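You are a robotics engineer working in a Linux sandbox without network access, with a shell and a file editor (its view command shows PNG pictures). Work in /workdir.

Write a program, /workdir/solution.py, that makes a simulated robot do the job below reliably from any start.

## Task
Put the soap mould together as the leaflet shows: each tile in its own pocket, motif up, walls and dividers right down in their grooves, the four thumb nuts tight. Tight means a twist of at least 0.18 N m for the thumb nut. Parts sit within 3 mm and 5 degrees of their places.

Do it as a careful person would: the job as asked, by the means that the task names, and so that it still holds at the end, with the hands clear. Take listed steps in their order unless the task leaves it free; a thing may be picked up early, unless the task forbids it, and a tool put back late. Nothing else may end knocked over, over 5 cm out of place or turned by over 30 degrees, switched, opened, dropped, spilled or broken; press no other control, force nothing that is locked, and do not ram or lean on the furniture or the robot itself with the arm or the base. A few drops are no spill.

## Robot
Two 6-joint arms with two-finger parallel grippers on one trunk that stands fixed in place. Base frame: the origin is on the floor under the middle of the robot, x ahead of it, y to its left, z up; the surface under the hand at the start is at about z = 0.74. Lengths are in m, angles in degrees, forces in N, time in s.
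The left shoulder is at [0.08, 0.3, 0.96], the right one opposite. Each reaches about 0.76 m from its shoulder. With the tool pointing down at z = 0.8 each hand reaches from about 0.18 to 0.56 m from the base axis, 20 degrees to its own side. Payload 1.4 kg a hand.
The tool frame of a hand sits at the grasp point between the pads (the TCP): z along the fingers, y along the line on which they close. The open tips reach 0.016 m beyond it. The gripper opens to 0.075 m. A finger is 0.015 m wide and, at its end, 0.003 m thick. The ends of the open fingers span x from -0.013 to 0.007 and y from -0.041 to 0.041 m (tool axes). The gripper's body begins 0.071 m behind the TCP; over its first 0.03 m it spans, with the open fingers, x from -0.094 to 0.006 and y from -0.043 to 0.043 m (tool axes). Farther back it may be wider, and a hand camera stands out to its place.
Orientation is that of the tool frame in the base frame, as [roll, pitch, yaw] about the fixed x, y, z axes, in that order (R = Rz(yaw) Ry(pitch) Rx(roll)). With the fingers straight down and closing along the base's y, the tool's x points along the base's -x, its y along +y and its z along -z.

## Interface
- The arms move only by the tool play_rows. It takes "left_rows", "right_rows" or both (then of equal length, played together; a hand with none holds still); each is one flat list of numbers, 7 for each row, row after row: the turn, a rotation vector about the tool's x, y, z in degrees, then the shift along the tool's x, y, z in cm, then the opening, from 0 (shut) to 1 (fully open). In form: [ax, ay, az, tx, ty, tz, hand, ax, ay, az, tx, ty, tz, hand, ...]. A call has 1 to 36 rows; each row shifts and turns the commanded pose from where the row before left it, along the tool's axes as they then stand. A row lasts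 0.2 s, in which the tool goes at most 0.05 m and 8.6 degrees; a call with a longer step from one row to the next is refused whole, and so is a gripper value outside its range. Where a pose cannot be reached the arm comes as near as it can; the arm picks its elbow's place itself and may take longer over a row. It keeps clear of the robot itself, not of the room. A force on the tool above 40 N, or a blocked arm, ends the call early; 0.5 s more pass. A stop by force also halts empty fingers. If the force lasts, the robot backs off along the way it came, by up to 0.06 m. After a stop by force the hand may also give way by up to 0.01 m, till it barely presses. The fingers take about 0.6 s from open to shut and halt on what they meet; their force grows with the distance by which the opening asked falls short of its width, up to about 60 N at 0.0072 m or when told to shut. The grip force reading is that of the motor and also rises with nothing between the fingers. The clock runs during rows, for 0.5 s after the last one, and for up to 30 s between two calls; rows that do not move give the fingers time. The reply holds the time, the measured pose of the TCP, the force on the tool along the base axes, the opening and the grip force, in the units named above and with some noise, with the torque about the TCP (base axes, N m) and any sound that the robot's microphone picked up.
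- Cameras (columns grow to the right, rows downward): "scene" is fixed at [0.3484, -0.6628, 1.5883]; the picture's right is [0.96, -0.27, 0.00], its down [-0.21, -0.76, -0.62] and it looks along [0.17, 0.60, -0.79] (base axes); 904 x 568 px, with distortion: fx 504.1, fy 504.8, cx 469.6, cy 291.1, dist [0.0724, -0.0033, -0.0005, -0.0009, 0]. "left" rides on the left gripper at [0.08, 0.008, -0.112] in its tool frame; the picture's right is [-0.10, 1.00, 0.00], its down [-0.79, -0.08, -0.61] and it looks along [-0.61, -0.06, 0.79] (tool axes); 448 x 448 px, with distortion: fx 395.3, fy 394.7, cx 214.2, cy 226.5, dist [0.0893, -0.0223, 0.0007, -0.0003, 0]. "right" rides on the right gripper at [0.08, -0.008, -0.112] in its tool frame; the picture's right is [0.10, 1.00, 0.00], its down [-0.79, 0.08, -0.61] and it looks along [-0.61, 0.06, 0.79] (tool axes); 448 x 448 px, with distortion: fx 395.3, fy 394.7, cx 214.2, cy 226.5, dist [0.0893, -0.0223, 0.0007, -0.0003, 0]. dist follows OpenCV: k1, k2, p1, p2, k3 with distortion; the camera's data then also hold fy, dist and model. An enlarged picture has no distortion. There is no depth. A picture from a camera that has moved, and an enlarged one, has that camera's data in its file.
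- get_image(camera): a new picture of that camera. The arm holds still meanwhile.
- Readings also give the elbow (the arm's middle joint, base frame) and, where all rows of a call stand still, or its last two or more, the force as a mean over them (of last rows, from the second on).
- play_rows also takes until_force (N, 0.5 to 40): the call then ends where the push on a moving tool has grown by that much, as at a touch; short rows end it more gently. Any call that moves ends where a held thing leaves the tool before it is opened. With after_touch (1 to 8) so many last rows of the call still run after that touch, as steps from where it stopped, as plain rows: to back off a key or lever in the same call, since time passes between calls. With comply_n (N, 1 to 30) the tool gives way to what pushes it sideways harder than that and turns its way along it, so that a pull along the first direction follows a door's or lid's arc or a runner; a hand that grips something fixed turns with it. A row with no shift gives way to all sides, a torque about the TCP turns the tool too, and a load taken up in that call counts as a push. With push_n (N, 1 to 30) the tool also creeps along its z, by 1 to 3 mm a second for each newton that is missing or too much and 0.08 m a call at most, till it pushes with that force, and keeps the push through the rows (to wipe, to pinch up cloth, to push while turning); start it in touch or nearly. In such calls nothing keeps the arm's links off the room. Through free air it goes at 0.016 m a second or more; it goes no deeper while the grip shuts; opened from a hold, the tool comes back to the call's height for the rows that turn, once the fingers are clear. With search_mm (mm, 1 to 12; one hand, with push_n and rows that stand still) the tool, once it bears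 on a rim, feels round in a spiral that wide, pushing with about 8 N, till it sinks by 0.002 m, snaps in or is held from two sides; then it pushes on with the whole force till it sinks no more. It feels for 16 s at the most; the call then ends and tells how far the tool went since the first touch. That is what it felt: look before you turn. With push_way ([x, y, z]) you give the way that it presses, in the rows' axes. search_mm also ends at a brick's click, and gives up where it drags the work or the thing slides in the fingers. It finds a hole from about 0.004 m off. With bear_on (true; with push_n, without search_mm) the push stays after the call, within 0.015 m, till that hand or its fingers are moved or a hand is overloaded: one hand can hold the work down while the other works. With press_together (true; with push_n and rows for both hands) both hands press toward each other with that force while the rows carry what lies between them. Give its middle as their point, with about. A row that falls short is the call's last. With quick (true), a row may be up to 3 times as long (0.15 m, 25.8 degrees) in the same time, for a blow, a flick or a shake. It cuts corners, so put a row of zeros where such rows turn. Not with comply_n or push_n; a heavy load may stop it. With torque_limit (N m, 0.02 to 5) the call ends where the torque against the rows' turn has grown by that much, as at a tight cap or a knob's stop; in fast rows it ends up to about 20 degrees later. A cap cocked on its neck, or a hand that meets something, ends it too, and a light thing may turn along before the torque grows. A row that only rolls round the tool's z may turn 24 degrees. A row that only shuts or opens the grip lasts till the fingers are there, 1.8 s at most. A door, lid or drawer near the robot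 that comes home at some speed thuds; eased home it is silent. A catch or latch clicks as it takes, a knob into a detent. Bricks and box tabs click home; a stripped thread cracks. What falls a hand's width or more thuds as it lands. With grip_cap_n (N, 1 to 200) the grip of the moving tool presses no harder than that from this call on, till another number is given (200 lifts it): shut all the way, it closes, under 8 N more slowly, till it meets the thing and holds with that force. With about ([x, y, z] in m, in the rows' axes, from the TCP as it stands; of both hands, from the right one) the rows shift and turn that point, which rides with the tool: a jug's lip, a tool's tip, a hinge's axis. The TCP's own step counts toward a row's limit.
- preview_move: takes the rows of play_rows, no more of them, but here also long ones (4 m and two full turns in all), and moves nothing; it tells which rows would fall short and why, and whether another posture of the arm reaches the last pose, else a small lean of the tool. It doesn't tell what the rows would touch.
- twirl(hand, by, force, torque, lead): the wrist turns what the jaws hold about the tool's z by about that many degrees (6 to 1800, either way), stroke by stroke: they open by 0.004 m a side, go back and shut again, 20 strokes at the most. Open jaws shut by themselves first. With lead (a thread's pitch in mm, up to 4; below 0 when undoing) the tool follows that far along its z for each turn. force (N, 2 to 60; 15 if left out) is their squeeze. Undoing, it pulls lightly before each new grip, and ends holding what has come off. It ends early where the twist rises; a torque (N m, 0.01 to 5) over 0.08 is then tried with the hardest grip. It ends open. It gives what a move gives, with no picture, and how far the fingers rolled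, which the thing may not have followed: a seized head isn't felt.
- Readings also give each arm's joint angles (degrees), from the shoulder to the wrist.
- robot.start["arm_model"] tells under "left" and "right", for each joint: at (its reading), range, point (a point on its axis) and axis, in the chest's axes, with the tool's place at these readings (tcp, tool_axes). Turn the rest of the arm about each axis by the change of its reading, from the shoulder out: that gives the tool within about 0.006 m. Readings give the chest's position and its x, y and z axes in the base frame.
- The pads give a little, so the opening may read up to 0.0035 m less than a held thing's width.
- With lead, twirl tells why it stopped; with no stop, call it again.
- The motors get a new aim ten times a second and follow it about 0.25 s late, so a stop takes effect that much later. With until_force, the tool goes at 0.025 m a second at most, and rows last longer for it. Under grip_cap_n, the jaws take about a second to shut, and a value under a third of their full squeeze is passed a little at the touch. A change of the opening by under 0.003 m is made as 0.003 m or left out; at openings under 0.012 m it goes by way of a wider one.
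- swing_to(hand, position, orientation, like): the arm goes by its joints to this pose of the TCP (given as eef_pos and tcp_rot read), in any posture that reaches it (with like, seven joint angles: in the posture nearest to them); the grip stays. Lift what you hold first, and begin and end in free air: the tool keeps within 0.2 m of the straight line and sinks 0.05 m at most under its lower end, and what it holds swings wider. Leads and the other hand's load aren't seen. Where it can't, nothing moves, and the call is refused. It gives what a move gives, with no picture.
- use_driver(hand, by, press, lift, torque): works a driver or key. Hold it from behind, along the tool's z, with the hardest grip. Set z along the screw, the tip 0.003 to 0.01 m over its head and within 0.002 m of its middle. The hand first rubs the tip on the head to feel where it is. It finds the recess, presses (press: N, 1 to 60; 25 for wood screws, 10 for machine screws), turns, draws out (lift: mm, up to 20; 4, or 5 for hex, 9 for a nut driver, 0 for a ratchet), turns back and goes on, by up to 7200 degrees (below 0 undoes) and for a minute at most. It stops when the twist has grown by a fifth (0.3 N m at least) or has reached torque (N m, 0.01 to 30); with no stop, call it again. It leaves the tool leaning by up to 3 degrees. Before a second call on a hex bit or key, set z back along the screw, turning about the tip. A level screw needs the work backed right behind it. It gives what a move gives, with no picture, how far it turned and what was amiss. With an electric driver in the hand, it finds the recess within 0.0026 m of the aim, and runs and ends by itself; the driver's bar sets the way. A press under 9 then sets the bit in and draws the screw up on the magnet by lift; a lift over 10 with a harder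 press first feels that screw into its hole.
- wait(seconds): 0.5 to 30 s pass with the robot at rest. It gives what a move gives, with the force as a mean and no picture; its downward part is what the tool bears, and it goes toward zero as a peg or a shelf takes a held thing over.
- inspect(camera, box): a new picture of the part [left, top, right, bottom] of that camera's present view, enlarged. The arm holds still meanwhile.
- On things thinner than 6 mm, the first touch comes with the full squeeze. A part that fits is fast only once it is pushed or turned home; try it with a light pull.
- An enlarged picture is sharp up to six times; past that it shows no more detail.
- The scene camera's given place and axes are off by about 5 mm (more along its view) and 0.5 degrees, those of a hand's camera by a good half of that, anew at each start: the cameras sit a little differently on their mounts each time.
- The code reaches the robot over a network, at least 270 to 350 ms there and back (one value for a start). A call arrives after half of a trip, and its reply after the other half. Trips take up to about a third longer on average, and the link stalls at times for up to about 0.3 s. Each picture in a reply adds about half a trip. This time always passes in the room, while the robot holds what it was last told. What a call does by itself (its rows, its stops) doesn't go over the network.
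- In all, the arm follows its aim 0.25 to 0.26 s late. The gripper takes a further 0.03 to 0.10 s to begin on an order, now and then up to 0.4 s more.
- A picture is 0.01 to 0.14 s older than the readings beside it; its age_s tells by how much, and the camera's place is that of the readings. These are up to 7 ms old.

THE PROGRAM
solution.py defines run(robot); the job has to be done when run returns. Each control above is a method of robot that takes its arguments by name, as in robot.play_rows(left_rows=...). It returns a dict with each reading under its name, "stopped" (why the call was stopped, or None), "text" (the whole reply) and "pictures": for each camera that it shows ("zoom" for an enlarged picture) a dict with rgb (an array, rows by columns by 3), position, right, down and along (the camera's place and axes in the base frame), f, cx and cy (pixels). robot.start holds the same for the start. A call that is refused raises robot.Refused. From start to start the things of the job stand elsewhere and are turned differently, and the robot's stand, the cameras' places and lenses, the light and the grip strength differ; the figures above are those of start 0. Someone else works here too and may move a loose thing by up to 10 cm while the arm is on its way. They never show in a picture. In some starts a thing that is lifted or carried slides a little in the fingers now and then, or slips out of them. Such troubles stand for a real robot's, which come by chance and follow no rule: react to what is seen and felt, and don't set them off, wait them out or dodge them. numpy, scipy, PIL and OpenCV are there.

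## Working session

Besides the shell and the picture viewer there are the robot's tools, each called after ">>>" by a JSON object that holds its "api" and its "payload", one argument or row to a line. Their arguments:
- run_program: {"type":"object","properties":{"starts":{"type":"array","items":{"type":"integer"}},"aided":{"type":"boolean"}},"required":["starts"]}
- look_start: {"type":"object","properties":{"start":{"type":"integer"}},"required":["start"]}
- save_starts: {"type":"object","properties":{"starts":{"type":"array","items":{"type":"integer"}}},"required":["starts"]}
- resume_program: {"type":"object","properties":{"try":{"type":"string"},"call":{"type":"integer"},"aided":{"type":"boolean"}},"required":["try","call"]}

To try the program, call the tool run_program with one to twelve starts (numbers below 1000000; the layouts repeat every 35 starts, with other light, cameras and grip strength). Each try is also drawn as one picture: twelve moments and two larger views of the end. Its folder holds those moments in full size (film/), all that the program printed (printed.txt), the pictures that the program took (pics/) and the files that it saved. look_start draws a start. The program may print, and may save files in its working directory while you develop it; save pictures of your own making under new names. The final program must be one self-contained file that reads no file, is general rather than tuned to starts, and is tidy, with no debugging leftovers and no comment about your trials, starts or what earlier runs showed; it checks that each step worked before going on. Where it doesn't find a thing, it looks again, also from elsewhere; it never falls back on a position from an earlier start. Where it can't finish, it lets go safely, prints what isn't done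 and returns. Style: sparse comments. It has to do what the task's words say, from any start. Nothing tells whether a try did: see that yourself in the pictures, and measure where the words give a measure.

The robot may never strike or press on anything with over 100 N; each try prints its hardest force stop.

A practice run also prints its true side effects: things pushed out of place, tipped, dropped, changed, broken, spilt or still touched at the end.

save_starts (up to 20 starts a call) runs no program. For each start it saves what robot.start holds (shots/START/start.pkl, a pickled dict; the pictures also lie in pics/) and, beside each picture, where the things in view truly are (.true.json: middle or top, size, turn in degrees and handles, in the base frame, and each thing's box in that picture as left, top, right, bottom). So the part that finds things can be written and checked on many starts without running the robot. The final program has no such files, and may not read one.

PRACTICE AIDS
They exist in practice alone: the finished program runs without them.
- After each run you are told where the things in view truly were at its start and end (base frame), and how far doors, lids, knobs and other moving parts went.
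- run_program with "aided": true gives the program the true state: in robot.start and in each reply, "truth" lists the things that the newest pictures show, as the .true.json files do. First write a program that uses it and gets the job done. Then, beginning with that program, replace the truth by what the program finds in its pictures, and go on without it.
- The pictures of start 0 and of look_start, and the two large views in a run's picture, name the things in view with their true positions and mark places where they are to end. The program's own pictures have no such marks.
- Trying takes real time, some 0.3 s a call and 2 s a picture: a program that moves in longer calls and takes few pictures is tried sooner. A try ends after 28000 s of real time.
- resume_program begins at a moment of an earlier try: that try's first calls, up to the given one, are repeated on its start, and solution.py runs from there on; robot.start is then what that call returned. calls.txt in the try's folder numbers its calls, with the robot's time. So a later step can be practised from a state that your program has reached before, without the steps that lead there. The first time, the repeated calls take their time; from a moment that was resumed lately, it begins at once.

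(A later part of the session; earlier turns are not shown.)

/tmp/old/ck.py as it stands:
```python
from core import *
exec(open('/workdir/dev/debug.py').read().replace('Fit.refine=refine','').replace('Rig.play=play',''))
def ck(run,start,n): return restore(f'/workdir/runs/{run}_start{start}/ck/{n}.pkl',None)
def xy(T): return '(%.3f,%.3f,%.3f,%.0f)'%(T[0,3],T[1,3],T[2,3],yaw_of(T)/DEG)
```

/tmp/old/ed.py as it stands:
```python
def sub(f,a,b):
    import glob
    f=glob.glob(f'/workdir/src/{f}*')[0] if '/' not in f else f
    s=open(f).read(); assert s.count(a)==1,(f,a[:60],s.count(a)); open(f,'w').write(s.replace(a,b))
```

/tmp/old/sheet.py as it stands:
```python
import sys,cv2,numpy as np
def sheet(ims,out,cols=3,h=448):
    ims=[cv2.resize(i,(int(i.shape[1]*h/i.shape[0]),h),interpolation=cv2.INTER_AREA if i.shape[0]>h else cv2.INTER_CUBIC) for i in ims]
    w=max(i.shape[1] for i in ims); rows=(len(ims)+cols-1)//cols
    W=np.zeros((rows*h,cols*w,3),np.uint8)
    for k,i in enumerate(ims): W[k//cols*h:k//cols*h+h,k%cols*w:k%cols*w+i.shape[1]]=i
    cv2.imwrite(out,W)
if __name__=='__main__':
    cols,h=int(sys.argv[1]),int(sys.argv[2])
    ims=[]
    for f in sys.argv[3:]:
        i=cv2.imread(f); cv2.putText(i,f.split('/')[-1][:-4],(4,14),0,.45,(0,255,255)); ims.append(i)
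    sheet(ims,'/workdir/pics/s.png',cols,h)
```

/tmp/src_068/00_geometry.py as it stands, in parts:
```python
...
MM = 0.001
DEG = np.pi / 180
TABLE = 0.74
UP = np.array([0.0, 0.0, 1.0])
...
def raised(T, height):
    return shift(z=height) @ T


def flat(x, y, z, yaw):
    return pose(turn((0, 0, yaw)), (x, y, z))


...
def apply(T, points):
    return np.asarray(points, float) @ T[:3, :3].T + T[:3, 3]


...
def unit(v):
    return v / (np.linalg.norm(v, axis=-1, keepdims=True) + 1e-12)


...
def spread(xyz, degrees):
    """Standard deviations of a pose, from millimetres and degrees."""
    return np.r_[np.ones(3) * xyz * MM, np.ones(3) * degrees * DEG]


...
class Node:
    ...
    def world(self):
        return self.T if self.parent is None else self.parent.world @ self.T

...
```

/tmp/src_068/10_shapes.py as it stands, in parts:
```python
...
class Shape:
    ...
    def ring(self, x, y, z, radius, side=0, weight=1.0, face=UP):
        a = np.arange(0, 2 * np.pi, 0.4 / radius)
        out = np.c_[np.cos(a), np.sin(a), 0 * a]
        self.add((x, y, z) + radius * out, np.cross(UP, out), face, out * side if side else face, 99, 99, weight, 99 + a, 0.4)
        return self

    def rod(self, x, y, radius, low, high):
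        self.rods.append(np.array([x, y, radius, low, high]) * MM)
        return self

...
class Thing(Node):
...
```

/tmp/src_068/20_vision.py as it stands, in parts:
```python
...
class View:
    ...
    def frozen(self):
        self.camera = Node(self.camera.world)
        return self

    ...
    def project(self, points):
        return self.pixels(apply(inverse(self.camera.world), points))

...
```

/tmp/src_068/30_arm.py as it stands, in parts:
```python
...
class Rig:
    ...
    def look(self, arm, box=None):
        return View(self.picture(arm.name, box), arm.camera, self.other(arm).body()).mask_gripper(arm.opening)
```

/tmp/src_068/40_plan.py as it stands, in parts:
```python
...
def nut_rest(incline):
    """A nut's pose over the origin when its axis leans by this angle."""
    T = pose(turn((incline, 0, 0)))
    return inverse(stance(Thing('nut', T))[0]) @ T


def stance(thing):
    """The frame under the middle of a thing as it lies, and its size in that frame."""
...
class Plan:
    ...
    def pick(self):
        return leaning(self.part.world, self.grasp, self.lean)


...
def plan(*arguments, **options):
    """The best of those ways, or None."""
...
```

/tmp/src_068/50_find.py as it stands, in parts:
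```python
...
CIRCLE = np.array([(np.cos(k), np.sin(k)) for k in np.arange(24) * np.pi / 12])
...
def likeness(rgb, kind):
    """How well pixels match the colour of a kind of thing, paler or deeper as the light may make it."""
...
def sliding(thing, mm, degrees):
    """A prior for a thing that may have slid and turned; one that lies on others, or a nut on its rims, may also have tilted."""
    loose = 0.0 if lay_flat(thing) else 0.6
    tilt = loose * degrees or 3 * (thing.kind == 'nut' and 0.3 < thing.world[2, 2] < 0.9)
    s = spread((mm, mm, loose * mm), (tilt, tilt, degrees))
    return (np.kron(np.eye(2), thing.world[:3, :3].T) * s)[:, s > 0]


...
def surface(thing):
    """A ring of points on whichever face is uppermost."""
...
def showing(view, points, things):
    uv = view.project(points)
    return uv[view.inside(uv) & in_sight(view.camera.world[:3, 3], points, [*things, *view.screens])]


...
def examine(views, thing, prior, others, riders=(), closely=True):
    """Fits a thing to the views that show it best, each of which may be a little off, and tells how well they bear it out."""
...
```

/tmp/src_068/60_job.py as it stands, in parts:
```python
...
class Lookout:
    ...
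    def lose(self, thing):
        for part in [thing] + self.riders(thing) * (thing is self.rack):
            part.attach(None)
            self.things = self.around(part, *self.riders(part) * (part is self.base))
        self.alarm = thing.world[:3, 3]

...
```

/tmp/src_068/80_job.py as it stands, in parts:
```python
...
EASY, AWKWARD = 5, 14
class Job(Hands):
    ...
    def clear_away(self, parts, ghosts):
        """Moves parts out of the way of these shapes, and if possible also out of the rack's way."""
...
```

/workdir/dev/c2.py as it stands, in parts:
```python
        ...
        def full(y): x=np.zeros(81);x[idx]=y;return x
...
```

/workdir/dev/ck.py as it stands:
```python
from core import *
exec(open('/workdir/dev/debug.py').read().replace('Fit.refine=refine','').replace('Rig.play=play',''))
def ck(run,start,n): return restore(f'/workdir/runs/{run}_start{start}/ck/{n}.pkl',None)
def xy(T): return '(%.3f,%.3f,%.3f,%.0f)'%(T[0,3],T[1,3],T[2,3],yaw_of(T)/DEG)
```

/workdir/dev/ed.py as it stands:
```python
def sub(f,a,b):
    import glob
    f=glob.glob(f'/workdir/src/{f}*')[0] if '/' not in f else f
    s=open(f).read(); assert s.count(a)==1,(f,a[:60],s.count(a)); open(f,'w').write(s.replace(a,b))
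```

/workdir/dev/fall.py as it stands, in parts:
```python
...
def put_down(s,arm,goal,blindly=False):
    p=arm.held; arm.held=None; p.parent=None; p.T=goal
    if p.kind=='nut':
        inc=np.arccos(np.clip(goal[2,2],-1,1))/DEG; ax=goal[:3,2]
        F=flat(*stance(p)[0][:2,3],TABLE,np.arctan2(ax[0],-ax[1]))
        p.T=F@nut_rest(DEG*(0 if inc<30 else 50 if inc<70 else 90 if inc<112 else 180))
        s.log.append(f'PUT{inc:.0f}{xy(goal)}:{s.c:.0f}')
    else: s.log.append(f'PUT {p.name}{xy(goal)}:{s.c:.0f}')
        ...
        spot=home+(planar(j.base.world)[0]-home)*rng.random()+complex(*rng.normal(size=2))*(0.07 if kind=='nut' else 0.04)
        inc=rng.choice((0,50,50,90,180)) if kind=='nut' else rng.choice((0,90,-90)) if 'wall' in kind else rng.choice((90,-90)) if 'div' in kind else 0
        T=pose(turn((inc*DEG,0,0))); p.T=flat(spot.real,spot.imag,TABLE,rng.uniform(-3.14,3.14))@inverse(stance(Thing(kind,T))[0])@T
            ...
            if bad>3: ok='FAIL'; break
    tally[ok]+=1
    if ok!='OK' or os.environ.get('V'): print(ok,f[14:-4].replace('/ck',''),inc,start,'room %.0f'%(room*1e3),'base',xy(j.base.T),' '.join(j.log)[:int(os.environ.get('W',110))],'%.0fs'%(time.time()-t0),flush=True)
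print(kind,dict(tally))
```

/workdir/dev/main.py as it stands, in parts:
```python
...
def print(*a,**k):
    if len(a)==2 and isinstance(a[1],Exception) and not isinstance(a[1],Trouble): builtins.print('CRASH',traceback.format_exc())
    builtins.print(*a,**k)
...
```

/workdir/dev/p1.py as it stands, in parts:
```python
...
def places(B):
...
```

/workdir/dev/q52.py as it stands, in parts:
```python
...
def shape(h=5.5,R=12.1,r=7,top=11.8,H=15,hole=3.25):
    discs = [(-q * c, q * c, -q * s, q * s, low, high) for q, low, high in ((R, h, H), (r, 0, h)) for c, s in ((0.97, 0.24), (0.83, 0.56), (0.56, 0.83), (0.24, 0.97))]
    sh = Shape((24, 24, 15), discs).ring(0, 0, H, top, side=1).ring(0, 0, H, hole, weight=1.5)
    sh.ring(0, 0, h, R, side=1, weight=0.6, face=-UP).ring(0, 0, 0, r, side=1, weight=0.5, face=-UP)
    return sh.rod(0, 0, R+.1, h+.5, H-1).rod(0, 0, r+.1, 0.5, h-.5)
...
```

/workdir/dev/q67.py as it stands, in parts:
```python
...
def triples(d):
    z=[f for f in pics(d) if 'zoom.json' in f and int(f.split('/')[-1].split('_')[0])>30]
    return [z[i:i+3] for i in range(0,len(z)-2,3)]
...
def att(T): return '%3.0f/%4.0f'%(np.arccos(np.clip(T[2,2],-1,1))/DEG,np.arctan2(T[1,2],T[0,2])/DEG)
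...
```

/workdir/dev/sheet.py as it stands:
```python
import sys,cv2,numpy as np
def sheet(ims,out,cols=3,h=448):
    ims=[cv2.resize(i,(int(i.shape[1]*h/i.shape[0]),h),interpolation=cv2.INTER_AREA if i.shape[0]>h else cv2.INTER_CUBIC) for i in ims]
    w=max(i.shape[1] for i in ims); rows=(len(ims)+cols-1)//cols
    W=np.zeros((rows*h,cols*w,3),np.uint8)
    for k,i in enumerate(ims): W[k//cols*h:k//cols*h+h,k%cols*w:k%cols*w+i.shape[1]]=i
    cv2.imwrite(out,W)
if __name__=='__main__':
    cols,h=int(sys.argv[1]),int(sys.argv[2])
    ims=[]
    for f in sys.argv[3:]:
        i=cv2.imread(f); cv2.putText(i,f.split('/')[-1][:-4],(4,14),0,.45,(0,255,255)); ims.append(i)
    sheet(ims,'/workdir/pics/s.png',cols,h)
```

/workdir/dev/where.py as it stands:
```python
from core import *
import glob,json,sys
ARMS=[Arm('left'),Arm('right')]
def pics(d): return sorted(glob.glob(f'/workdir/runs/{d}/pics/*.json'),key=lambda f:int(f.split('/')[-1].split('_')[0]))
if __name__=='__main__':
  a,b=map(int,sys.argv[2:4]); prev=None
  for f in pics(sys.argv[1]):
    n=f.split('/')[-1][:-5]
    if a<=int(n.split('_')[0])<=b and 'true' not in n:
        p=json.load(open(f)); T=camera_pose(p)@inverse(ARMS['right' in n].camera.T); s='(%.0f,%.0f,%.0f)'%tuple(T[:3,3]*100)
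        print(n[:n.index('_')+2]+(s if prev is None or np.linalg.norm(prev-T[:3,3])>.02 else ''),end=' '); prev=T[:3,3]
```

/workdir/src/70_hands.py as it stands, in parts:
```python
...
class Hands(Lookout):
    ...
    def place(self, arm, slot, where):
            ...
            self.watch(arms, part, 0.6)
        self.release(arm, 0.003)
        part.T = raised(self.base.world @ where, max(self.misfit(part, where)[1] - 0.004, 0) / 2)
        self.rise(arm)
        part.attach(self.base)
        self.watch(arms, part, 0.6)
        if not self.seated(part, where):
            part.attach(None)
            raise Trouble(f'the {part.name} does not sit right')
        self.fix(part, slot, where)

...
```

```bash
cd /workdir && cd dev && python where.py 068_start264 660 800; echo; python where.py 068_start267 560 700
```

```text
661_r(54,-47,79) 663_r 673_r(43,-12,86) 674_l(43,5,91) 676_r(43,-13,86) 677_l(43,5,91) 679_r(43,-13,85) 680_l(43,5,91) 682_r(43,-12,84) 683_l(43,5,91) 685_r(43,-13,83) 686_l(43,5,91) 689_r(43,-13,85) 690_l(43,5,91) 693_r(76,-38,78) 700_r(59,-35,77) 701_r 704_r(47,-44,96) 706_r(48,-47,98) 708_r(50,-42,104) 710_r(60,-36,79) 712_r 714_r 725_r(43,8,87) 726_l(40,24,89) 728_r(43,8,86) 729_l(40,24,89) 731_r(43,8,85) 732_l(40,24,89) 734_r(43,8,86) 735_l(40,24,89) 738_r(43,8,85) 739_l(40,24,89) 741_r(43,8,85) 742_l(40,24,89) 744_r(43,8,83) 745_l(40,24,89) 748_r(43,8,85) 749_l(40,24,89) 754_l(26,30,103) 756_l(35,22,101) 758_l(43,23,101) 
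560_r(43,-8,88) 562_l(44,4,86) 563_r(43,-8,88) 565_l(44,4,84) 566_r(43,-8,88) 568_l(44,4,81) 569_r(43,-8,88) 572_l(44,4,83) 573_r(43,-8,88) 576_r(52,-25,79) 578_r 587_r(42,-10,86) 588_l(41,7,89) 591_r(42,-10,86) 592_l(41,7,89) 594_r(42,-10,85) 595_l(41,7,89) 597_r(42,-10,84) 598_l(41,7,89) 600_r(42,-10,83) 601_l(41,7,89) 604_r(42,-10,85) 605_l(41,7,89) 608_r(64,-26,79) 610_r 615_r(56,-30,79) 618_r(49,-27,103) 620_r(53,-36,101) 623_r(47,-24,101) 625_r(56,-30,79) 627_r 635_r(42,11,87) 636_l(39,27,90) 638_r(43,11,86) 639_l(39,27,90) 641_r(42,11,85) 642_l(39,27,90) 644_r(42,11,83) 645_l(39,27,90) 648_r(42,11,86) 649_l(39,27,90) 654_r(32,3,101) 657_l(43,14,100) 659_l(37,14,97) 662_r(39,-41,78) 664_r 666_r 674_r(50,-10,86) 675_l(38,-2,90) 677_r(51,-10,86) 678_l(38,-2,90) 680_r(51,-10,85) 681_l(38,-2,90) 684_r(50,-10,84) 685_l(38,-2,90) 688_r(50,-10,87) 689_l(38,-2,90) 692_r(51,-10,88) 697_r 
```

```bash
cd /workdir && P=runs/068_start264/pics Q=runs/068_start267/pics && python dev/sheet.py 4 330 $P/744_right.png $P/745_left.png $P/748_right.png $P/749_left.png $P/756_left.png $P/758_left.png $Q/648_right.png $Q/649_left.png
```

```text
(no output)
```

View /workdir/pics/s.png

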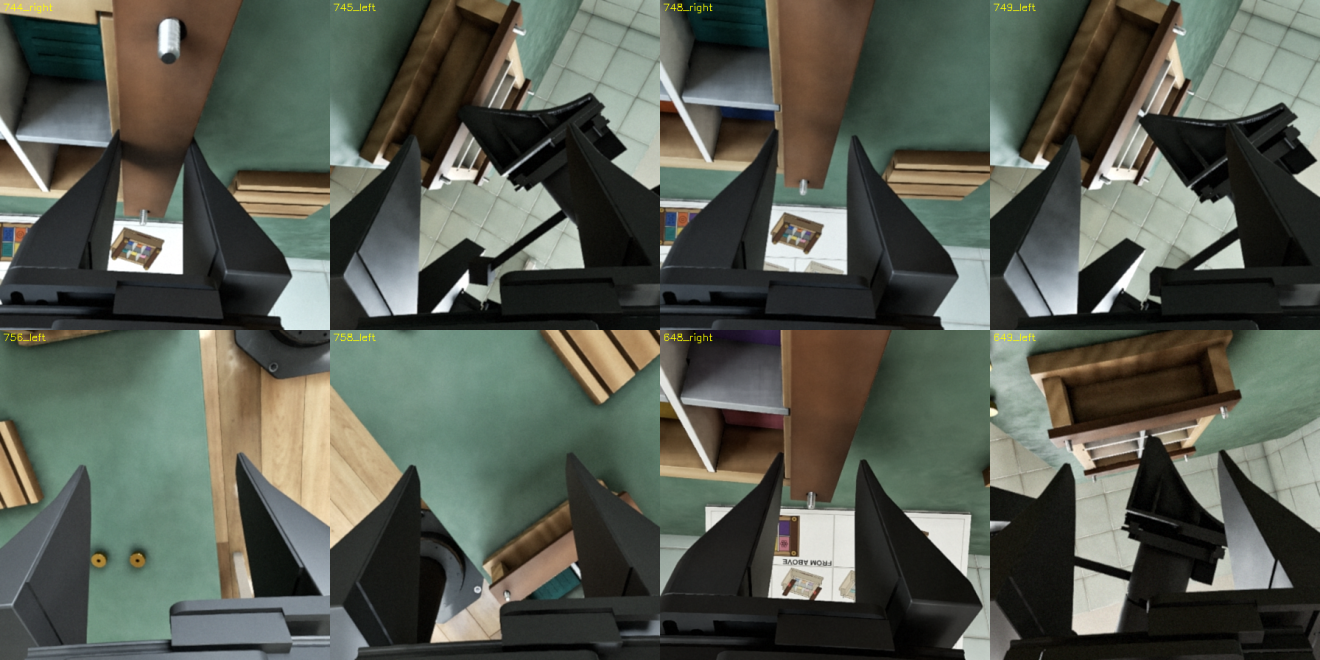

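```bash
cd /workdir && cat dev/replay.py | head -50; grep -h -B3 "does not sit right" runs/0{55,56,58,63,65}_*/printed.txt | grep -v '^Trouble\|^--' | grep -B1 '!!' | grep -v '^--' | cut -c1-120 | paste - - | sed 's/!! in place the//; s/does not sit right//'
```

```text
from ck import *
import re,functools
@functools.lru_cache(4)
def pictures(d):
    calls=[int(l.split()[0]) for l in open(d+'/calls.txt') if 'get_image' in l or 'inspect' in l]
    files=[f for f in sorted(glob.glob(d+'/pics/*.png'),key=lambda f:int(f.split('/')[-1].split('_')[0])) if not f.split('/')[-1].startswith('000')]
    return dict(zip(calls[len(calls)-len(files):],files))
@functools.lru_cache(4)
def mount(start,cam):
    st=pickle.load(open(f'/workdir/shots/{start%35}/start.pkl','rb'))
    r,pi,y=np.array(st[cam+'_tcp_rot'])*DEG; T0=pose(turn((0,0,y))@turn((0,pi,0))@turn((r,0,0)),st[cam+'_eef_pos'])
    return inverse(T0)@camera_pose(st['pictures'][cam])
def stage(job,d,calls):
    """Puts the arms where these calls' pictures were taken, and serves those pictures."""
    got={}
    for n in calls:
        f=pictures(d)[n]; cam=f[:-4].split('_')[-1]; p=json.load(open(f[:-3]+'json')); p['rgb']=cv2.imread(f)[...,::-1].copy(); got[cam]=p
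        arm=getattr(job.rig,cam); read=camera_pose(p)@inverse(mount(int(d.split('start')[1]),cam)); arm.q=arm.backward(read)
        arm.fix=np.eye(4); arm.take(arm.forward(arm.q)); arm.opening=arm.width if arm.held else WIDEST
    job.rig.picture=lambda cam,box=None: got[cam]
    return [getattr(job.rig,c) for c in got]
def first_watches(d):
    L=open(d+'/printed.txt').read().split('\n')
    for i,l in enumerate(L):
        m=re.match(r'\[(\d+) \d+s\] > place (\w+) slot ([\w ]+) \(',l)
        if m:
            for l2 in L[i+1:i+6]:
                if '!!' in l2: break
                w=re.match(r'\[(\d+) \d+s\]  fit watch ([\d.]+)',l2)
                if w:
                    n=int(w[1]); yield int(m[1]),m[3],[c for c in (n-1,n) if c in pictures(d)],float(w[2]); break
[589 1684s]    misfit [ 0.7 -0.9  2.7 -7.3  1.1  0.1] xy 1.2 z -1.3..6.7	[589 1684s]  bar 
[379 1211s]    misfit [-1.1  1.4  6.1 -0.6  3.1  0.3] xy 1.6 z 4.0..8.3	[379 1211s]  purple 
[479 1505s]    misfit [-0.6 -3.6  7.9 -1.4 -2.5 -0.5] xy 3.9 z 5.8..10.0	[479 1505s]  blue 
[592 1860s]    misfit [ 2.5 -0.1 12.5  0.1 -1.2  0.8] xy 2.7 z 9.9..15.1	[592 1860s]  long wall 
[710 2299s]    misfit [-0.1 -0.1  6.  -0.5 -0.1  0.1] xy 0.4 z 5.8..6.3	[710 2299s]  long wall 
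[768 2492s]    misfit [ 0.4  0.4 10.8 -0.2  2.7  0.3] xy 1.1 z 5.1..16.5	[768 2492s]  long wall 
[1466 4544s]    misfit [-2.3 -0.5 11.9 -0.5  4.9  0.2] xy 2.7 z 4.5..19.2	[1466 4544s]  long divider 
[1524 4690s]    misfit [-2.1  0.7 11.4  0.6  4.6  0.1] xy 2.3 z 4.4..18.4	[1524 4690s]  long divider 
[478 1185s]    misfit [ 0.6 -0.3  2.5 -0.1  2.2 -0.6] xy 1.1 z -0.6..5.5	[478 1185s]  end wall 
[420 701s]    misfit [-0.4  0.6  2.9 -0.1  2.6 -0.9] xy 1.9 z -0.6..6.5	[420 701s]  end wall 
[776 1750s]    misfit [ 0.7  0.8 15.  -0.2  0.9  0.1] xy 0.9 z 13.7..16.3	[776 1750s]  cross divider 
[833 1923s]    misfit [-0.8  0.1 14.1  0.1  3.4 -0.4] xy 0.9 z 9.5..18.7	[833 1923s]  cross divider 
[891 2087s]    misfit [-0.2 -0.1 14.3 -0.2  2.8 -0.3] xy 0.5 z 10.5..18.1	[891 2087s]  cross divider 
[950 2251s]    misfit [-0.5 -0.3 13.3 -0.1  1.  -0.6] xy 1.2 z 11.9..14.7	[950 2251s]  cross divider 
[1006 2412s]    misfit [ 0.8  0.2 14.5 -0.2  0.1  0.1] xy 0.8 z 14.4..14.6	[1006 2412s]  cross divider 
[1064 2582s]    misfit [-0.2  0.9  7.7 -0.1  1.5 -0.3] xy 1.3 z 5.7..9.7	[1064 2582s]  cross divider 
[1119 2752s]    misfit [ 0.4 -0.5 14.  -0.1  0.5  0.1] xy 0.7 z 13.3..14.6	[1119 2752s]  cross divider 
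[1179 2916s]    misfit [-1.   0.1 13.9  0.2  2.2 -0.3] xy 1.1 z 10.9..17.0	[1179 2916s]  cross divider 
[365 686s]    misfit [ 0.4  0.7  2.3 -0.1  2.2 -0.5] xy 1.4 z -0.8..5.4	[365 686s]  end wall 
```

```bash
cd /workdir && cat > /tmp/e4.py <<'EOF'
from ed import sub
sub('60',"* (1 if size[2] < size[1] else (0.05, 1.5))","* {'tile': 1, 'nut': 1, 'bar': (0.3, 1)}.get(part.kind, (0.05, 1.5))")
sub('80','''            self.clear_away([part], [before])
''','''            self.clear_away([part], [before])
        elif part.parent is None:
            self.lose(part)
''')
sub('80','''"""Takes the mould away from a part that lies too close beside it, and that part into the open."""''','''"""Takes the mould away from a part too close beside it, and that part into the open; any other is looked for anew."""''')
sub('10','''    return shape.rod(0, 0, 12.2''','''    return shape.ring(0, 0, 0, 3.25, face=-UP).rod(0, 0, 12.2''')
sub('50','''def tumble(views, nut, others, closely=False):
''','''def silhouette(view, nut):
    """How well the patch of brass in a view has the outline of the nut's collar and head."""
    collar, head = (view.project(apply(nut.world, np.array([(*radius * point, z) for point in CIRCLE for z in ends])))
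                    for radius, ends in ((0.007, (0, 0.006)), (0.012, (0.006, 0.015))))
    middle, half = head.mean(0), int(np.clip(np.ptp(head, axis=0).max(), 4, 200))
    drawn = np.zeros((2 * half, 2 * half), np.float32)
    for rims in (collar, head):
        cv2.fillConvexPoly(drawn, cv2.convexHull(np.int32(rims - middle + half)), 1)
    patch = cv2.getRectSubPix(view.rgb, (5 * half // 2,) * 2, tuple(middle))
    return cv2.matchTemplate(np.float32(likeness(patch, 'nut') > 0.1), drawn, cv2.TM_CCOEFF_NORMED).max()


def tumble(views, nut, others, closely=False):
''')
EOF
PYTHONPATH=dev python /tmp/e4.py && cd dev && cat > q68.py <<'EOF'
from q67 import *
ims=[]
for d in sys.argv[1:]:
  for fs in triples(d):
    views=list(map(load,fs)); m=middle(views); nut=Thing('nut',flat(*m[:2],TABLE,0)); F=stance(nut)[0]; o=[]
    for v in views: v.camera.T=raised(v.camera.T,.751-m[2])
    for incline, yaw in [(0, 0), (180, 0), *itertools.product((50, 90), range(0, 360, 30))]:
        nut.T = F @ flat(0, 0, 0, yaw * DEG) @ nut_rest(incline * DEG)
        o.append((examine(views, nut, sliding(nut, 2.5, 8 if incline % 180 else 1), [], closely=True), np.mean([silhouette(v,nut) for v in views]), nut.T))
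    o.sort(key=lambda x:-x[0]-x[1]); u=[]
    for x in o:
        if all(x[2][:3,2]@y[2][:3,2]<.94 for y in u): u.append(x)
    print(d[-3:],fs[0][-14:-10],' | '.join('%.2f %.2f %s'%(v,s,att(T)) for v,s,T in u[:4]))
    ims.append(np.vstack([np.hstack([c:=v.rgb[150:300,150:300,::-1],np.uint8(255*(likeness(c[...,::-1],'nut')>.1))[...,None].repeat(3,2)]) for v in views]))
cv2.imwrite(f'/workdir/pics/s{len(sys.argv)}.png',cv2.resize(np.hstack(ims),None,fx=.6,fy=.6))
EOF
(python q68.py 068_start261 & python q68.py 068_start262 068_start266 065_start251 065_start252 065_start254; wait) && cd .. && python - <<'EOF'
import cv2,numpy as np
a,b=cv2.imread('pics/s2.png'),cv2.imread('pics/s6.png'); b=np.pad(b,((0,0),(0,a.shape[1]-b.shape[1]),(0,0))); cv2.imwrite('pics/s.png',np.vstack([a,b]))
EOF
```

```text
262 /802 0.65 0.86   0/   0 | 0.48 0.84 180/ -90 | 0.28 0.83  90/  78 | 0.30 0.79  52/  76
266 /168 0.43 0.92   0/   0 | 0.38 0.91 180/ -90 | 0.27 0.91  52/  93 | 0.23 0.89  45/ 152
251 1099 0.42 0.84   0/   0 | 0.28 0.82 180/ -90 | 0.24 0.80  50/ -68 | 0.30 0.75  53/  98
252 /654 0.55 0.92  47/-179 | 0.29 0.82  47/  30 | 0.25 0.84  48/ 122 | 0.25 0.83  53/  88
254 /181 0.38 0.92   0/   0 | 0.29 0.89  46/  11 | 0.26 0.89 180/ -90 | 0.24 0.89  49/  45
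261 1124 0.49 0.91  90/  48 | 0.54 0.80  90/-131 | 0.32 0.78   0/   0 | 0.31 0.78  49/-130
261 1346 0.38 0.78  90/-112 | 0.31 0.81  90/  66 | 0.27 0.79  51/-141 | 0.26 0.80  50/ -73
261 1382 0.61 0.77  90/  62 | 0.39 0.71  90/-113 | 0.29 0.75  49/-119 | 0.28 0.70   0/   0
261 1417 0.65 0.82  90/ 137 | 0.45 0.74  90/ -42 | 0.34 0.73   0/   0 | 0.26 0.74  48/ 134
261 1449 0.71 0.72  90/  82 | 0.42 0.69  90/ -99 | 0.28 0.69  51/  63 | 0.28 0.68  57/-114
261 1482 0.73 0.70  90/  82 | 0.41 0.66  90/ -99 | 0.32 0.65  49/  85 | 0.24 0.70  55/ -85
261 1514 0.38 0.76  90/-177 | 0.32 0.79  90/  -0 | 0.22 0.78  90/ 155 | 0.21 0.76  52/ 179
261 1553 0.34 0.84  90/ -20 | 0.35 0.80  90/ 159 | 0.32 0.78  49/ 150 | 0.26 0.76  49/  68
```

View /workdir/pics/s.png

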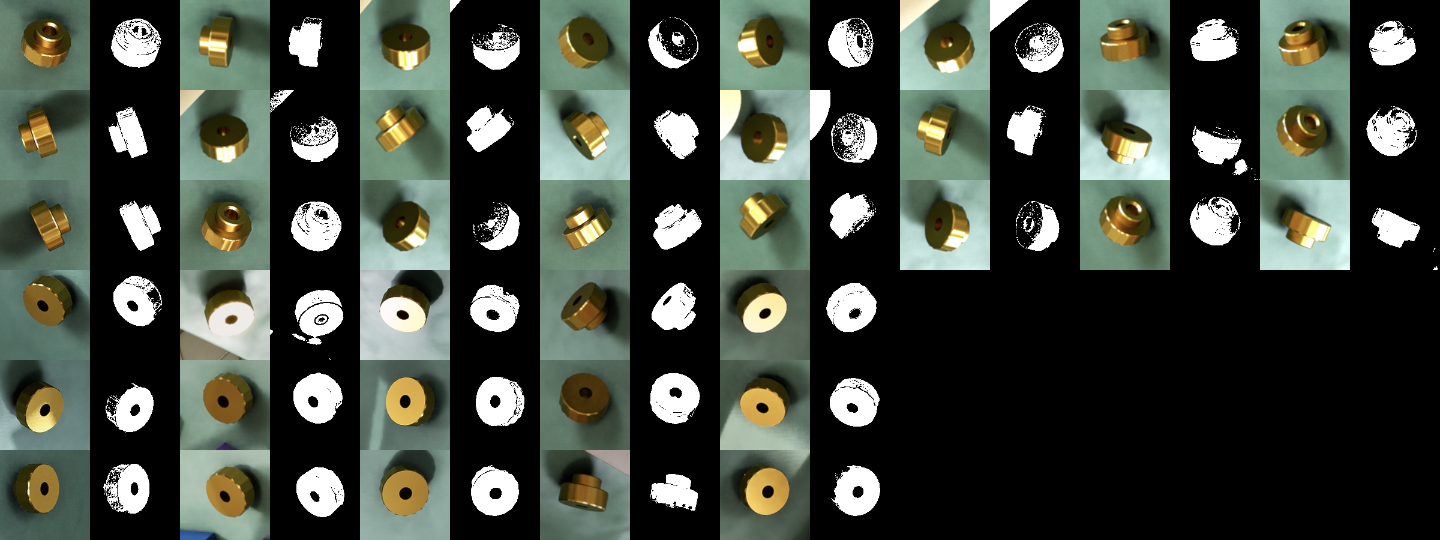

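```bash
cd /workdir && cat > /tmp/e5.py <<'EOF'
from ed import sub
sub('50','''    return cv2.matchTemplate(np.float32(likeness(patch, 'nut') > 0.1), drawn, cv2.TM_CCOEFF_NORMED).max()
''','''    seen = (likeness(patch, 'nut') > 0.1) | (patch[..., 2] < 0.5 * patch[..., 0] - 2)
    return cv2.matchTemplate(np.float32(seen), drawn, cv2.TM_CCOEFF_NORMED).max()
''')
EOF
PYTHONPATH=dev python /tmp/e5.py && cd dev && nproc && cat > q68.py <<'EOF'
from q67 import *
DOUBT=spread(float(sys.argv[1]),.3)
for d in sys.argv[2:]:
  for fs in triples(d):
    views=list(map(load,fs)); m=middle(views); nut=Thing('nut',flat(*m[:2],TABLE,0)); F=stance(nut)[0]; o=[]
    for v in views: v.camera.T=raised(v.camera.T,.751-m[2]); v.doubt=DOUBT
    for incline, yaw in [(0, 0), (180, 0), *itertools.product((50, 90), range(0, 360, 30))]:
        nut.T = F @ flat(0, 0, 0, yaw * DEG) @ nut_rest(incline * DEG)
        o.append((examine(views, nut, sliding(nut, 2.5, 8 if incline % 180 else 1), [], closely=True), np.mean([silhouette(v,nut) for v in views]), nut.T))
    o.sort(key=lambda x:-x[0]-x[1]); u=[]
    for x in o:
        if all(x[2][:3,2]@y[2][:3,2]<.94 for y in u): u.append(x)
    print(sys.argv[1],d[-3:],fs[0][-14:-10],'dz %.0f'%((.751-m[2])*1e3),' | '.join('%.2f %.2f %s'%(v,s,att(T)) for v,s,T in u[:3]))
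EOF
export OMP_NUM_THREADS=1 OPENBLAS_NUM_THREADS=1; (python q68.py 3 068_start261 & python q68.py 3 068_start262 068_start266 065_start251 065_start252 065_start254; wait)
```

```text
2
3 262 /802 dz 6 0.70 0.95   0/   0 | 0.49 0.94 180/ -90 | 0.33 0.91  90/-100
3 266 /168 dz -16 0.56 0.94   0/   0 | 0.39 0.92 180/ -90 | 0.28 0.93  50/ 115
3 251 1099 dz -19 0.47 0.89   0/   0 | 0.42 0.91 180/ -90 | 0.36 0.83  53/  98
3 252 /654 dz -5 0.75 0.95  48/-179 | 0.30 0.88  47/ 120 | 0.29 0.86  47/  30
3 254 /181 dz 0 0.77 0.94   0/   0 | 0.40 0.89 180/ -90 | 0.36 0.92  49/  10
3 261 1124 dz -9 0.60 0.94  90/  48 | 0.57 0.84  90/-131 | 0.32 0.83  50/-132
3 261 1346 dz -5 0.45 0.92  90/  66 | 0.44 0.88  90/-112 | 0.33 0.84  49/-119
3 261 1382 dz 4 0.61 0.95  90/  62 | 0.40 0.87  90/-113 | 0.29 0.87  47/  94
3 261 1417 dz -2 0.65 0.95  90/ 137 | 0.47 0.87  90/ -42 | 0.34 0.87   0/   0
3 261 1449 dz 1 0.72 0.86  90/  82 | 0.42 0.82  90/ -99 | 0.28 0.82  51/  62
3 261 1482 dz 1 0.73 0.87  90/  82 | 0.41 0.83  90/ -99 | 0.35 0.82  49/  84
3 261 1514 dz -8 0.48 0.89  90/   1 | 0.41 0.85  90/-177 | 0.29 0.83  46/ 147
3 261 1553 dz -6 0.46 0.91  90/ -21 | 0.44 0.87  90/ 159 | 0.33 0.85  48/ 149
```

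```bash
cd /workdir && python - <<'EOF'
import re
f='src/50_find.py'; s=open(f).read()
a=s.index('def silhouette('); b=s.index('def tumble(')
s=s[:a]+'''def resemblance(view, nut):
    """How well a patch of brass in a close view has the nut's outline, and is plain where the nut's top would be."""
    rings = lambda *sizes: np.array([view.project(apply(nut.world, np.c_[radius * CIRCLE, np.full(24, z)] * MM)) for radius, z in sizes])
    collar, head = np.vstack(rings((7, 0), (7, 6))), np.vstack(rings((12, 6), (12, 15)))
    middle, half = head.mean(0), int(np.ptp(head, axis=0).max())
    drawn = np.zeros((2 * half, 2 * half), np.float32)
    for rims in (collar, head):
        cv2.fillConvexPoly(drawn, cv2.convexHull(np.int32(rims - middle + half)), 1)
    patch = cv2.getRectSubPix(view.rgb, (5 * half // 2,) * 2, tuple(middle))
    seen = (likeness(patch, 'nut') > 0.1) | (patch[..., 2] < 0.5 * patch[..., 0] - 2)
    _, match, _, corner = cv2.minMaxLoc(cv2.matchTemplate(np.float32(seen), drawn, cv2.TM_CCOEFF_NORMED))
    top = np.int32(rings((6, 15), (8, 15), (10, 15)) - middle + half + corner)
    roughness = abs(np.diff(np.log(patch[top[..., 1], top[..., 0], 0] + 60.0), axis=0)).mean()
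    return match, roughness * (unit(view.camera.world[:3, 3] - nut.world[:3, 3]) @ nut.world[:3, 2] > 0.4)


'''+s[b:]
open(f,'w').write(s)
f='dev/q68.py'; s=open(f).read()
s=s.replace("np.mean([silhouette(v,nut) for v in views])","np.array([resemblance(v,nut) for v in views])").replace("-x[0]-x[1]","-x[0]-2*x[1][:,0].mean()").replace("'%.2f %.2f %s'%(v,s,att(T))","'%.2f %.2f %s %s'%(v,s[:,0].mean(),s[:,1].round(2),att(T))").replace('u[:3]','u[:2]')
open(f,'w').write(s)
EOF
cd dev; export OMP_NUM_THREADS=1 OPENBLAS_NUM_THREADS=1; (python q68.py 3 068_start261 & python q68.py 3 068_start262 068_start266 065_start251 065_start252 065_start254; wait)
```

```text
3 262 /802 dz 6 0.70 0.95 [0.01 0.02 0.01]   0/   0 | 0.49 0.94 [0. 0. 0.] 180/ -90
3 266 /168 dz -16 0.56 0.94 [0.   0.01 0.01]   0/   0 | 0.39 0.92 [0. 0. 0.] 180/ -90
3 251 1099 dz -19 0.47 0.89 [0.   0.   0.04]   0/   0 | 0.42 0.91 [0. 0. 0.] 180/ -90
3 252 /654 dz -5 0.75 0.95 [0.   0.02 0.  ]  48/-179 | 0.30 0.88 [0.09 0.12 0.1 ]  47/ 120
3 254 /181 dz 0 0.77 0.94 [0.   0.01 0.01]   0/   0 | 0.36 0.92 [0.26 0.21 0.2 ]  49/  10
3 261 1124 dz -9 0.60 0.94 [0. 0. 0.]  90/  48 | 0.57 0.84 [0.16 0.   0.  ]  90/-131
3 261 1346 dz -5 0.45 0.92 [0.   0.03 0.  ]  90/  66 | 0.44 0.88 [0.   0.   0.18]  90/-112
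3 261 1382 dz 4 0.61 0.95 [0.02 0.   0.02]  90/  62 | 0.40 0.87 [0. 0. 0.]  90/-113
3 261 1417 dz -2 0.65 0.95 [0.01 0.   0.  ]  90/ 137 | 0.47 0.87 [0. 0. 0.]  90/ -42
3 261 1449 dz 1 0.72 0.86 [0.02 0.02 0.  ]  90/  82 | 0.42 0.82 [0. 0. 0.]  90/ -99
3 261 1482 dz 1 0.73 0.87 [0.02 0.   0.01]  90/  82 | 0.41 0.83 [0. 0. 0.]  90/ -99
3 261 1514 dz -8 0.48 0.89 [0.   0.12 0.  ]  90/   1 | 0.41 0.85 [0.   0.   0.21]  90/-177
3 261 1553 dz -6 0.46 0.91 [0. 0. 0.]  90/ -21 | 0.44 0.87 [0.21 0.2  0.  ]  90/ 159
```

```bash
cd /workdir && cat > /tmp/e6.py <<'EOF'
from ed import sub
sub('50','''    return match, roughness * (unit(''','''    return match + max(0.1 - roughness, -0.1) * (unit(''')
sub('50','''    F, options = stance(nut)[0], []
''','''    F, options = stance(nut)[0], []
    clear = [view for view in views if closely and len(showing(view, surface(nut), others)) > 20]
''')
sub('50','''        options.append((examine(views, nut, sliding(nut, 2.5, 8 if incline % 180 else 1), others, closely=closely), nut.T))
    value, nut.T = max''','''        value = examine(views, nut, sliding(nut, 2.5, 8 if incline % 180 else 1), others, closely=closely)
        options.append((value + 0.7 * sum(resemblance(view, nut) for view in clear), value, nut.T))
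    _, value, nut.T = max''')
sub('60','''            views.append(self.rig.look(arm, np.r_[middle - half, middle + half]).frozen())
''','''            views.append(self.rig.look(arm, np.r_[middle - half, middle + half]).frozen())
            views[-1].doubt = spread(2.5, 0.3)
''')
EOF
PYTHONPATH=dev python /tmp/e6.py && cd dev && sed -i "s/    tally\[ok\]+=1/    tally[ok]+=1; tally[int(inc),sum(x[:3]=='PUT' for x in j.log)]+=1/; s/print(kind,dict(tally))/print(kind,sorted(tally.items(),key=str))/; s/rng.choice((0,50,50,90,180))/rng.choice((50,90,90,180))/" fall.py && export OMP_NUM_THREADS=1 OPENBLAS_NUM_THREADS=1 && (time python fall.py nut 1 40) 2>&1 | grep -v '^$\|user\|sys' &
sleep 3; cd /workdir; cat > /tmp/e7.py <<'EOF'
from ed import sub
sub('80','''        """Sets a nut down more upright than it lies, or at least in the open, if there is a way."""
''','''        """Sets a nut down more upright than it lies, or at least where that can be done next, if there is a way."""
''')
sub('80','''        for incline, arm in itertools.product([a for a in (0, 10, 20, 90, 100, 110) if a < now - 25] + [now], places):
            goals = [T @ nut_rest(incline * DEG) @ spin for T in places[arm] for spin in spins]
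            way = goals and plan(arm, nut, self.things, goals, 0.012)
            if way and way.cost < 2 * AWKWARD:
                self.pick(way)
                self.put_down(arm, way.goal)
                return True
''','''        inclines = [a for a in (0, 10, 20, 90, 100, 110) if a < now - 25]
        resting_at = lambda arm, incline: [T @ nut_rest(incline * DEG) @ spin for T in places[arm] for spin in spins]

        def way_to(arm, goals, at=None):
            way = goals and plan(arm, nut, self.things, goals, 0.012, at)
            return way if way and way.cost < 2 * AWKWARD else None

        for incline, arm in itertools.product(inclines + [now], places):
            goals = resting_at(arm, incline)
            way = way_to(arm, goals)
            if way and 45 < incline < 135:
                spots = [T for T in places[arm] if way_to(arm, resting_at(arm, 10), T @ nut_rest(min(incline, 90) * DEG))]
                way = way_to(arm, [T @ nut_rest(incline * DEG) @ spin for T in spots for spin in spins]) or way
            if way:
                self.pick(way)
                nut.fallen = True
                self.put_down(arm, way.goal)
                return True
''')
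EOF
PYTHONPATH=dev python /tmp/e7.py; cd dev; export OMP_NUM_THREADS=1 OPENBLAS_NUM_THREADS=1; (time python fall.py nut 1 40) 2>&1 | grep -v '^$\|user\|sys' | sed 's/^/NEW /'; wait
```

```text
nut [('OK', 40), ((180, 2), 5), ((180, 3), 2), ((180, 4), 2), ((180, 5), 1), ((50, 1), 10), ((90, 1), 9), ((90, 2), 10), ((90, 5), 1)]
real	0m47.588s
NEW nut [('OK', 40), ((180, 2), 6), ((180, 3), 4), ((50, 1), 10), ((90, 1), 9), ((90, 2), 10), ((90, 3), 1)]
NEW real	1m43.809s
```

```bash
cd /workdir; ls src; diff -r /tmp/src_068 src | head -300; cmp solution.py /tmp/solution_068.py && echo same; nproc; ls runs 2>/dev/null | tail -3
```

```text
00_geometry.py
10_shapes.py
20_vision.py
30_arm.py
40_plan.py
50_find.py
60_job.py
70_hands.py
80_job.py
diff -r /tmp/src_068/10_shapes.py src/10_shapes.py
130c130
<     return shape.rod(0, 0, 12.2, 6.8, 14).rod(0, 0, 7.1, 0.5, 5.7)
---
>     return shape.ring(0, 0, 0, 3.25, face=-UP).rod(0, 0, 12.2, 6.8, 14).rod(0, 0, 7.1, 0.5, 5.7)
diff -r /tmp/src_068/50_find.py src/50_find.py
355a356,371
> def resemblance(view, nut):
>     """How well a patch of brass in a close view has the nut's outline, and is plain where the nut's top would be."""
>     rings = lambda *sizes: np.array([view.project(apply(nut.world, np.c_[radius * CIRCLE, np.full(24, z)] * MM)) for radius, z in sizes])
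>     collar, head = np.vstack(rings((7, 0), (7, 6))), np.vstack(rings((12, 6), (12, 15)))
>     middle, half = head.mean(0), int(np.ptp(head, axis=0).max())
>     drawn = np.zeros((2 * half, 2 * half), np.float32)
>     for rims in (collar, head):
>         cv2.fillConvexPoly(drawn, cv2.convexHull(np.int32(rims - middle + half)), 1)
>     patch = cv2.getRectSubPix(view.rgb, (5 * half // 2,) * 2, tuple(middle))
>     seen = (likeness(patch, 'nut') > 0.1) | (patch[..., 2] < 0.5 * patch[..., 0] - 2)
>     _, match, _, corner = cv2.minMaxLoc(cv2.matchTemplate(np.float32(seen), drawn, cv2.TM_CCOEFF_NORMED))
>     top = np.int32(rings((6, 15), (8, 15), (10, 15)) - middle + half + corner)
>     roughness = abs(np.diff(np.log(patch[top[..., 1], top[..., 0], 0] + 60.0), axis=0)).mean()
>     return match + max(0.1 - roughness, -0.1) * (unit(view.camera.world[:3, 3] - nut.world[:3, 3]) @ nut.world[:3, 2] > 0.4)
> 
> 
358a375
>     clear = [view for view in views if closely and len(showing(view, surface(nut), others)) > 20]
361,362c378,380
<         options.append((examine(views, nut, sliding(nut, 2.5, 8 if incline % 180 else 1), others, closely=closely), nut.T))
<     value, nut.T = max(options, key=lambda option: option[0])
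---
>         value = examine(views, nut, sliding(nut, 2.5, 8 if incline % 180 else 1), others, closely=closely)
>         options.append((value + 0.7 * sum(resemblance(view, nut) for view in clear), value, nut.T))
>     _, value, nut.T = max(options, key=lambda option: option[0])
diff -r /tmp/src_068/60_job.py src/60_job.py
255a256
>             views[-1].doubt = spread(2.5, 0.3)
329c330
<         tilts = np.minimum(0.004 / np.maximum(size[1::-1], 0.02) / DEG, 5) * (1 if size[2] < size[1] else (0.05, 1.5))
---
>         tilts = np.minimum(0.004 / np.maximum(size[1::-1], 0.02) / DEG, 5) * {'tile': 1, 'nut': 1, 'bar': (0.3, 1)}.get(part.kind, (0.05, 1.5))
diff -r /tmp/src_068/80_job.py src/80_job.py
64c64
<         """Sets a nut down more upright than it lies, or at least in the open, if there is a way."""
---
>         """Sets a nut down more upright than it lies, or at least where that can be done next, if there is a way."""
68,71c68,81
<         for incline, arm in itertools.product([a for a in (0, 10, 20, 90, 100, 110) if a < now - 25] + [now], places):
<             goals = [T @ nut_rest(incline * DEG) @ spin for T in places[arm] for spin in spins]
<             way = goals and plan(arm, nut, self.things, goals, 0.012)
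<             if way and way.cost < 2 * AWKWARD:
---
>         inclines = [a for a in (0, 10, 20, 90, 100, 110) if a < now - 25]
>         resting_at = lambda arm, incline: [T @ nut_rest(incline * DEG) @ spin for T in places[arm] for spin in spins]
> 
>         def way_to(arm, goals, at=None):
>             way = goals and plan(arm, nut, self.things, goals, 0.012, at)
>             return way if way and way.cost < 2 * AWKWARD else None
> 
>         for incline, arm in itertools.product(inclines + [now], places):
>             goals = resting_at(arm, incline)
>             way = way_to(arm, goals)
>             if way and 45 < incline < 135:
>                 spots = [T for T in places[arm] if way_to(arm, resting_at(arm, 10), T @ nut_rest(min(incline, 90) * DEG))]
>                 way = way_to(arm, [T @ nut_rest(incline * DEG) @ spin for T in spots for spin in spins]) or way
>             if way:
72a83
>                 nut.fallen = True
104c115
<         """Takes the mould away from a part that lies too close beside it, and that part into the open."""
---
>         """Takes the mould away from a part too close beside it, and that part into the open; any other is looked for anew."""
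110a122,123
>         elif part.parent is None:
>             self.lose(part)
same
2
068_start268
068_start269
069_start264
```

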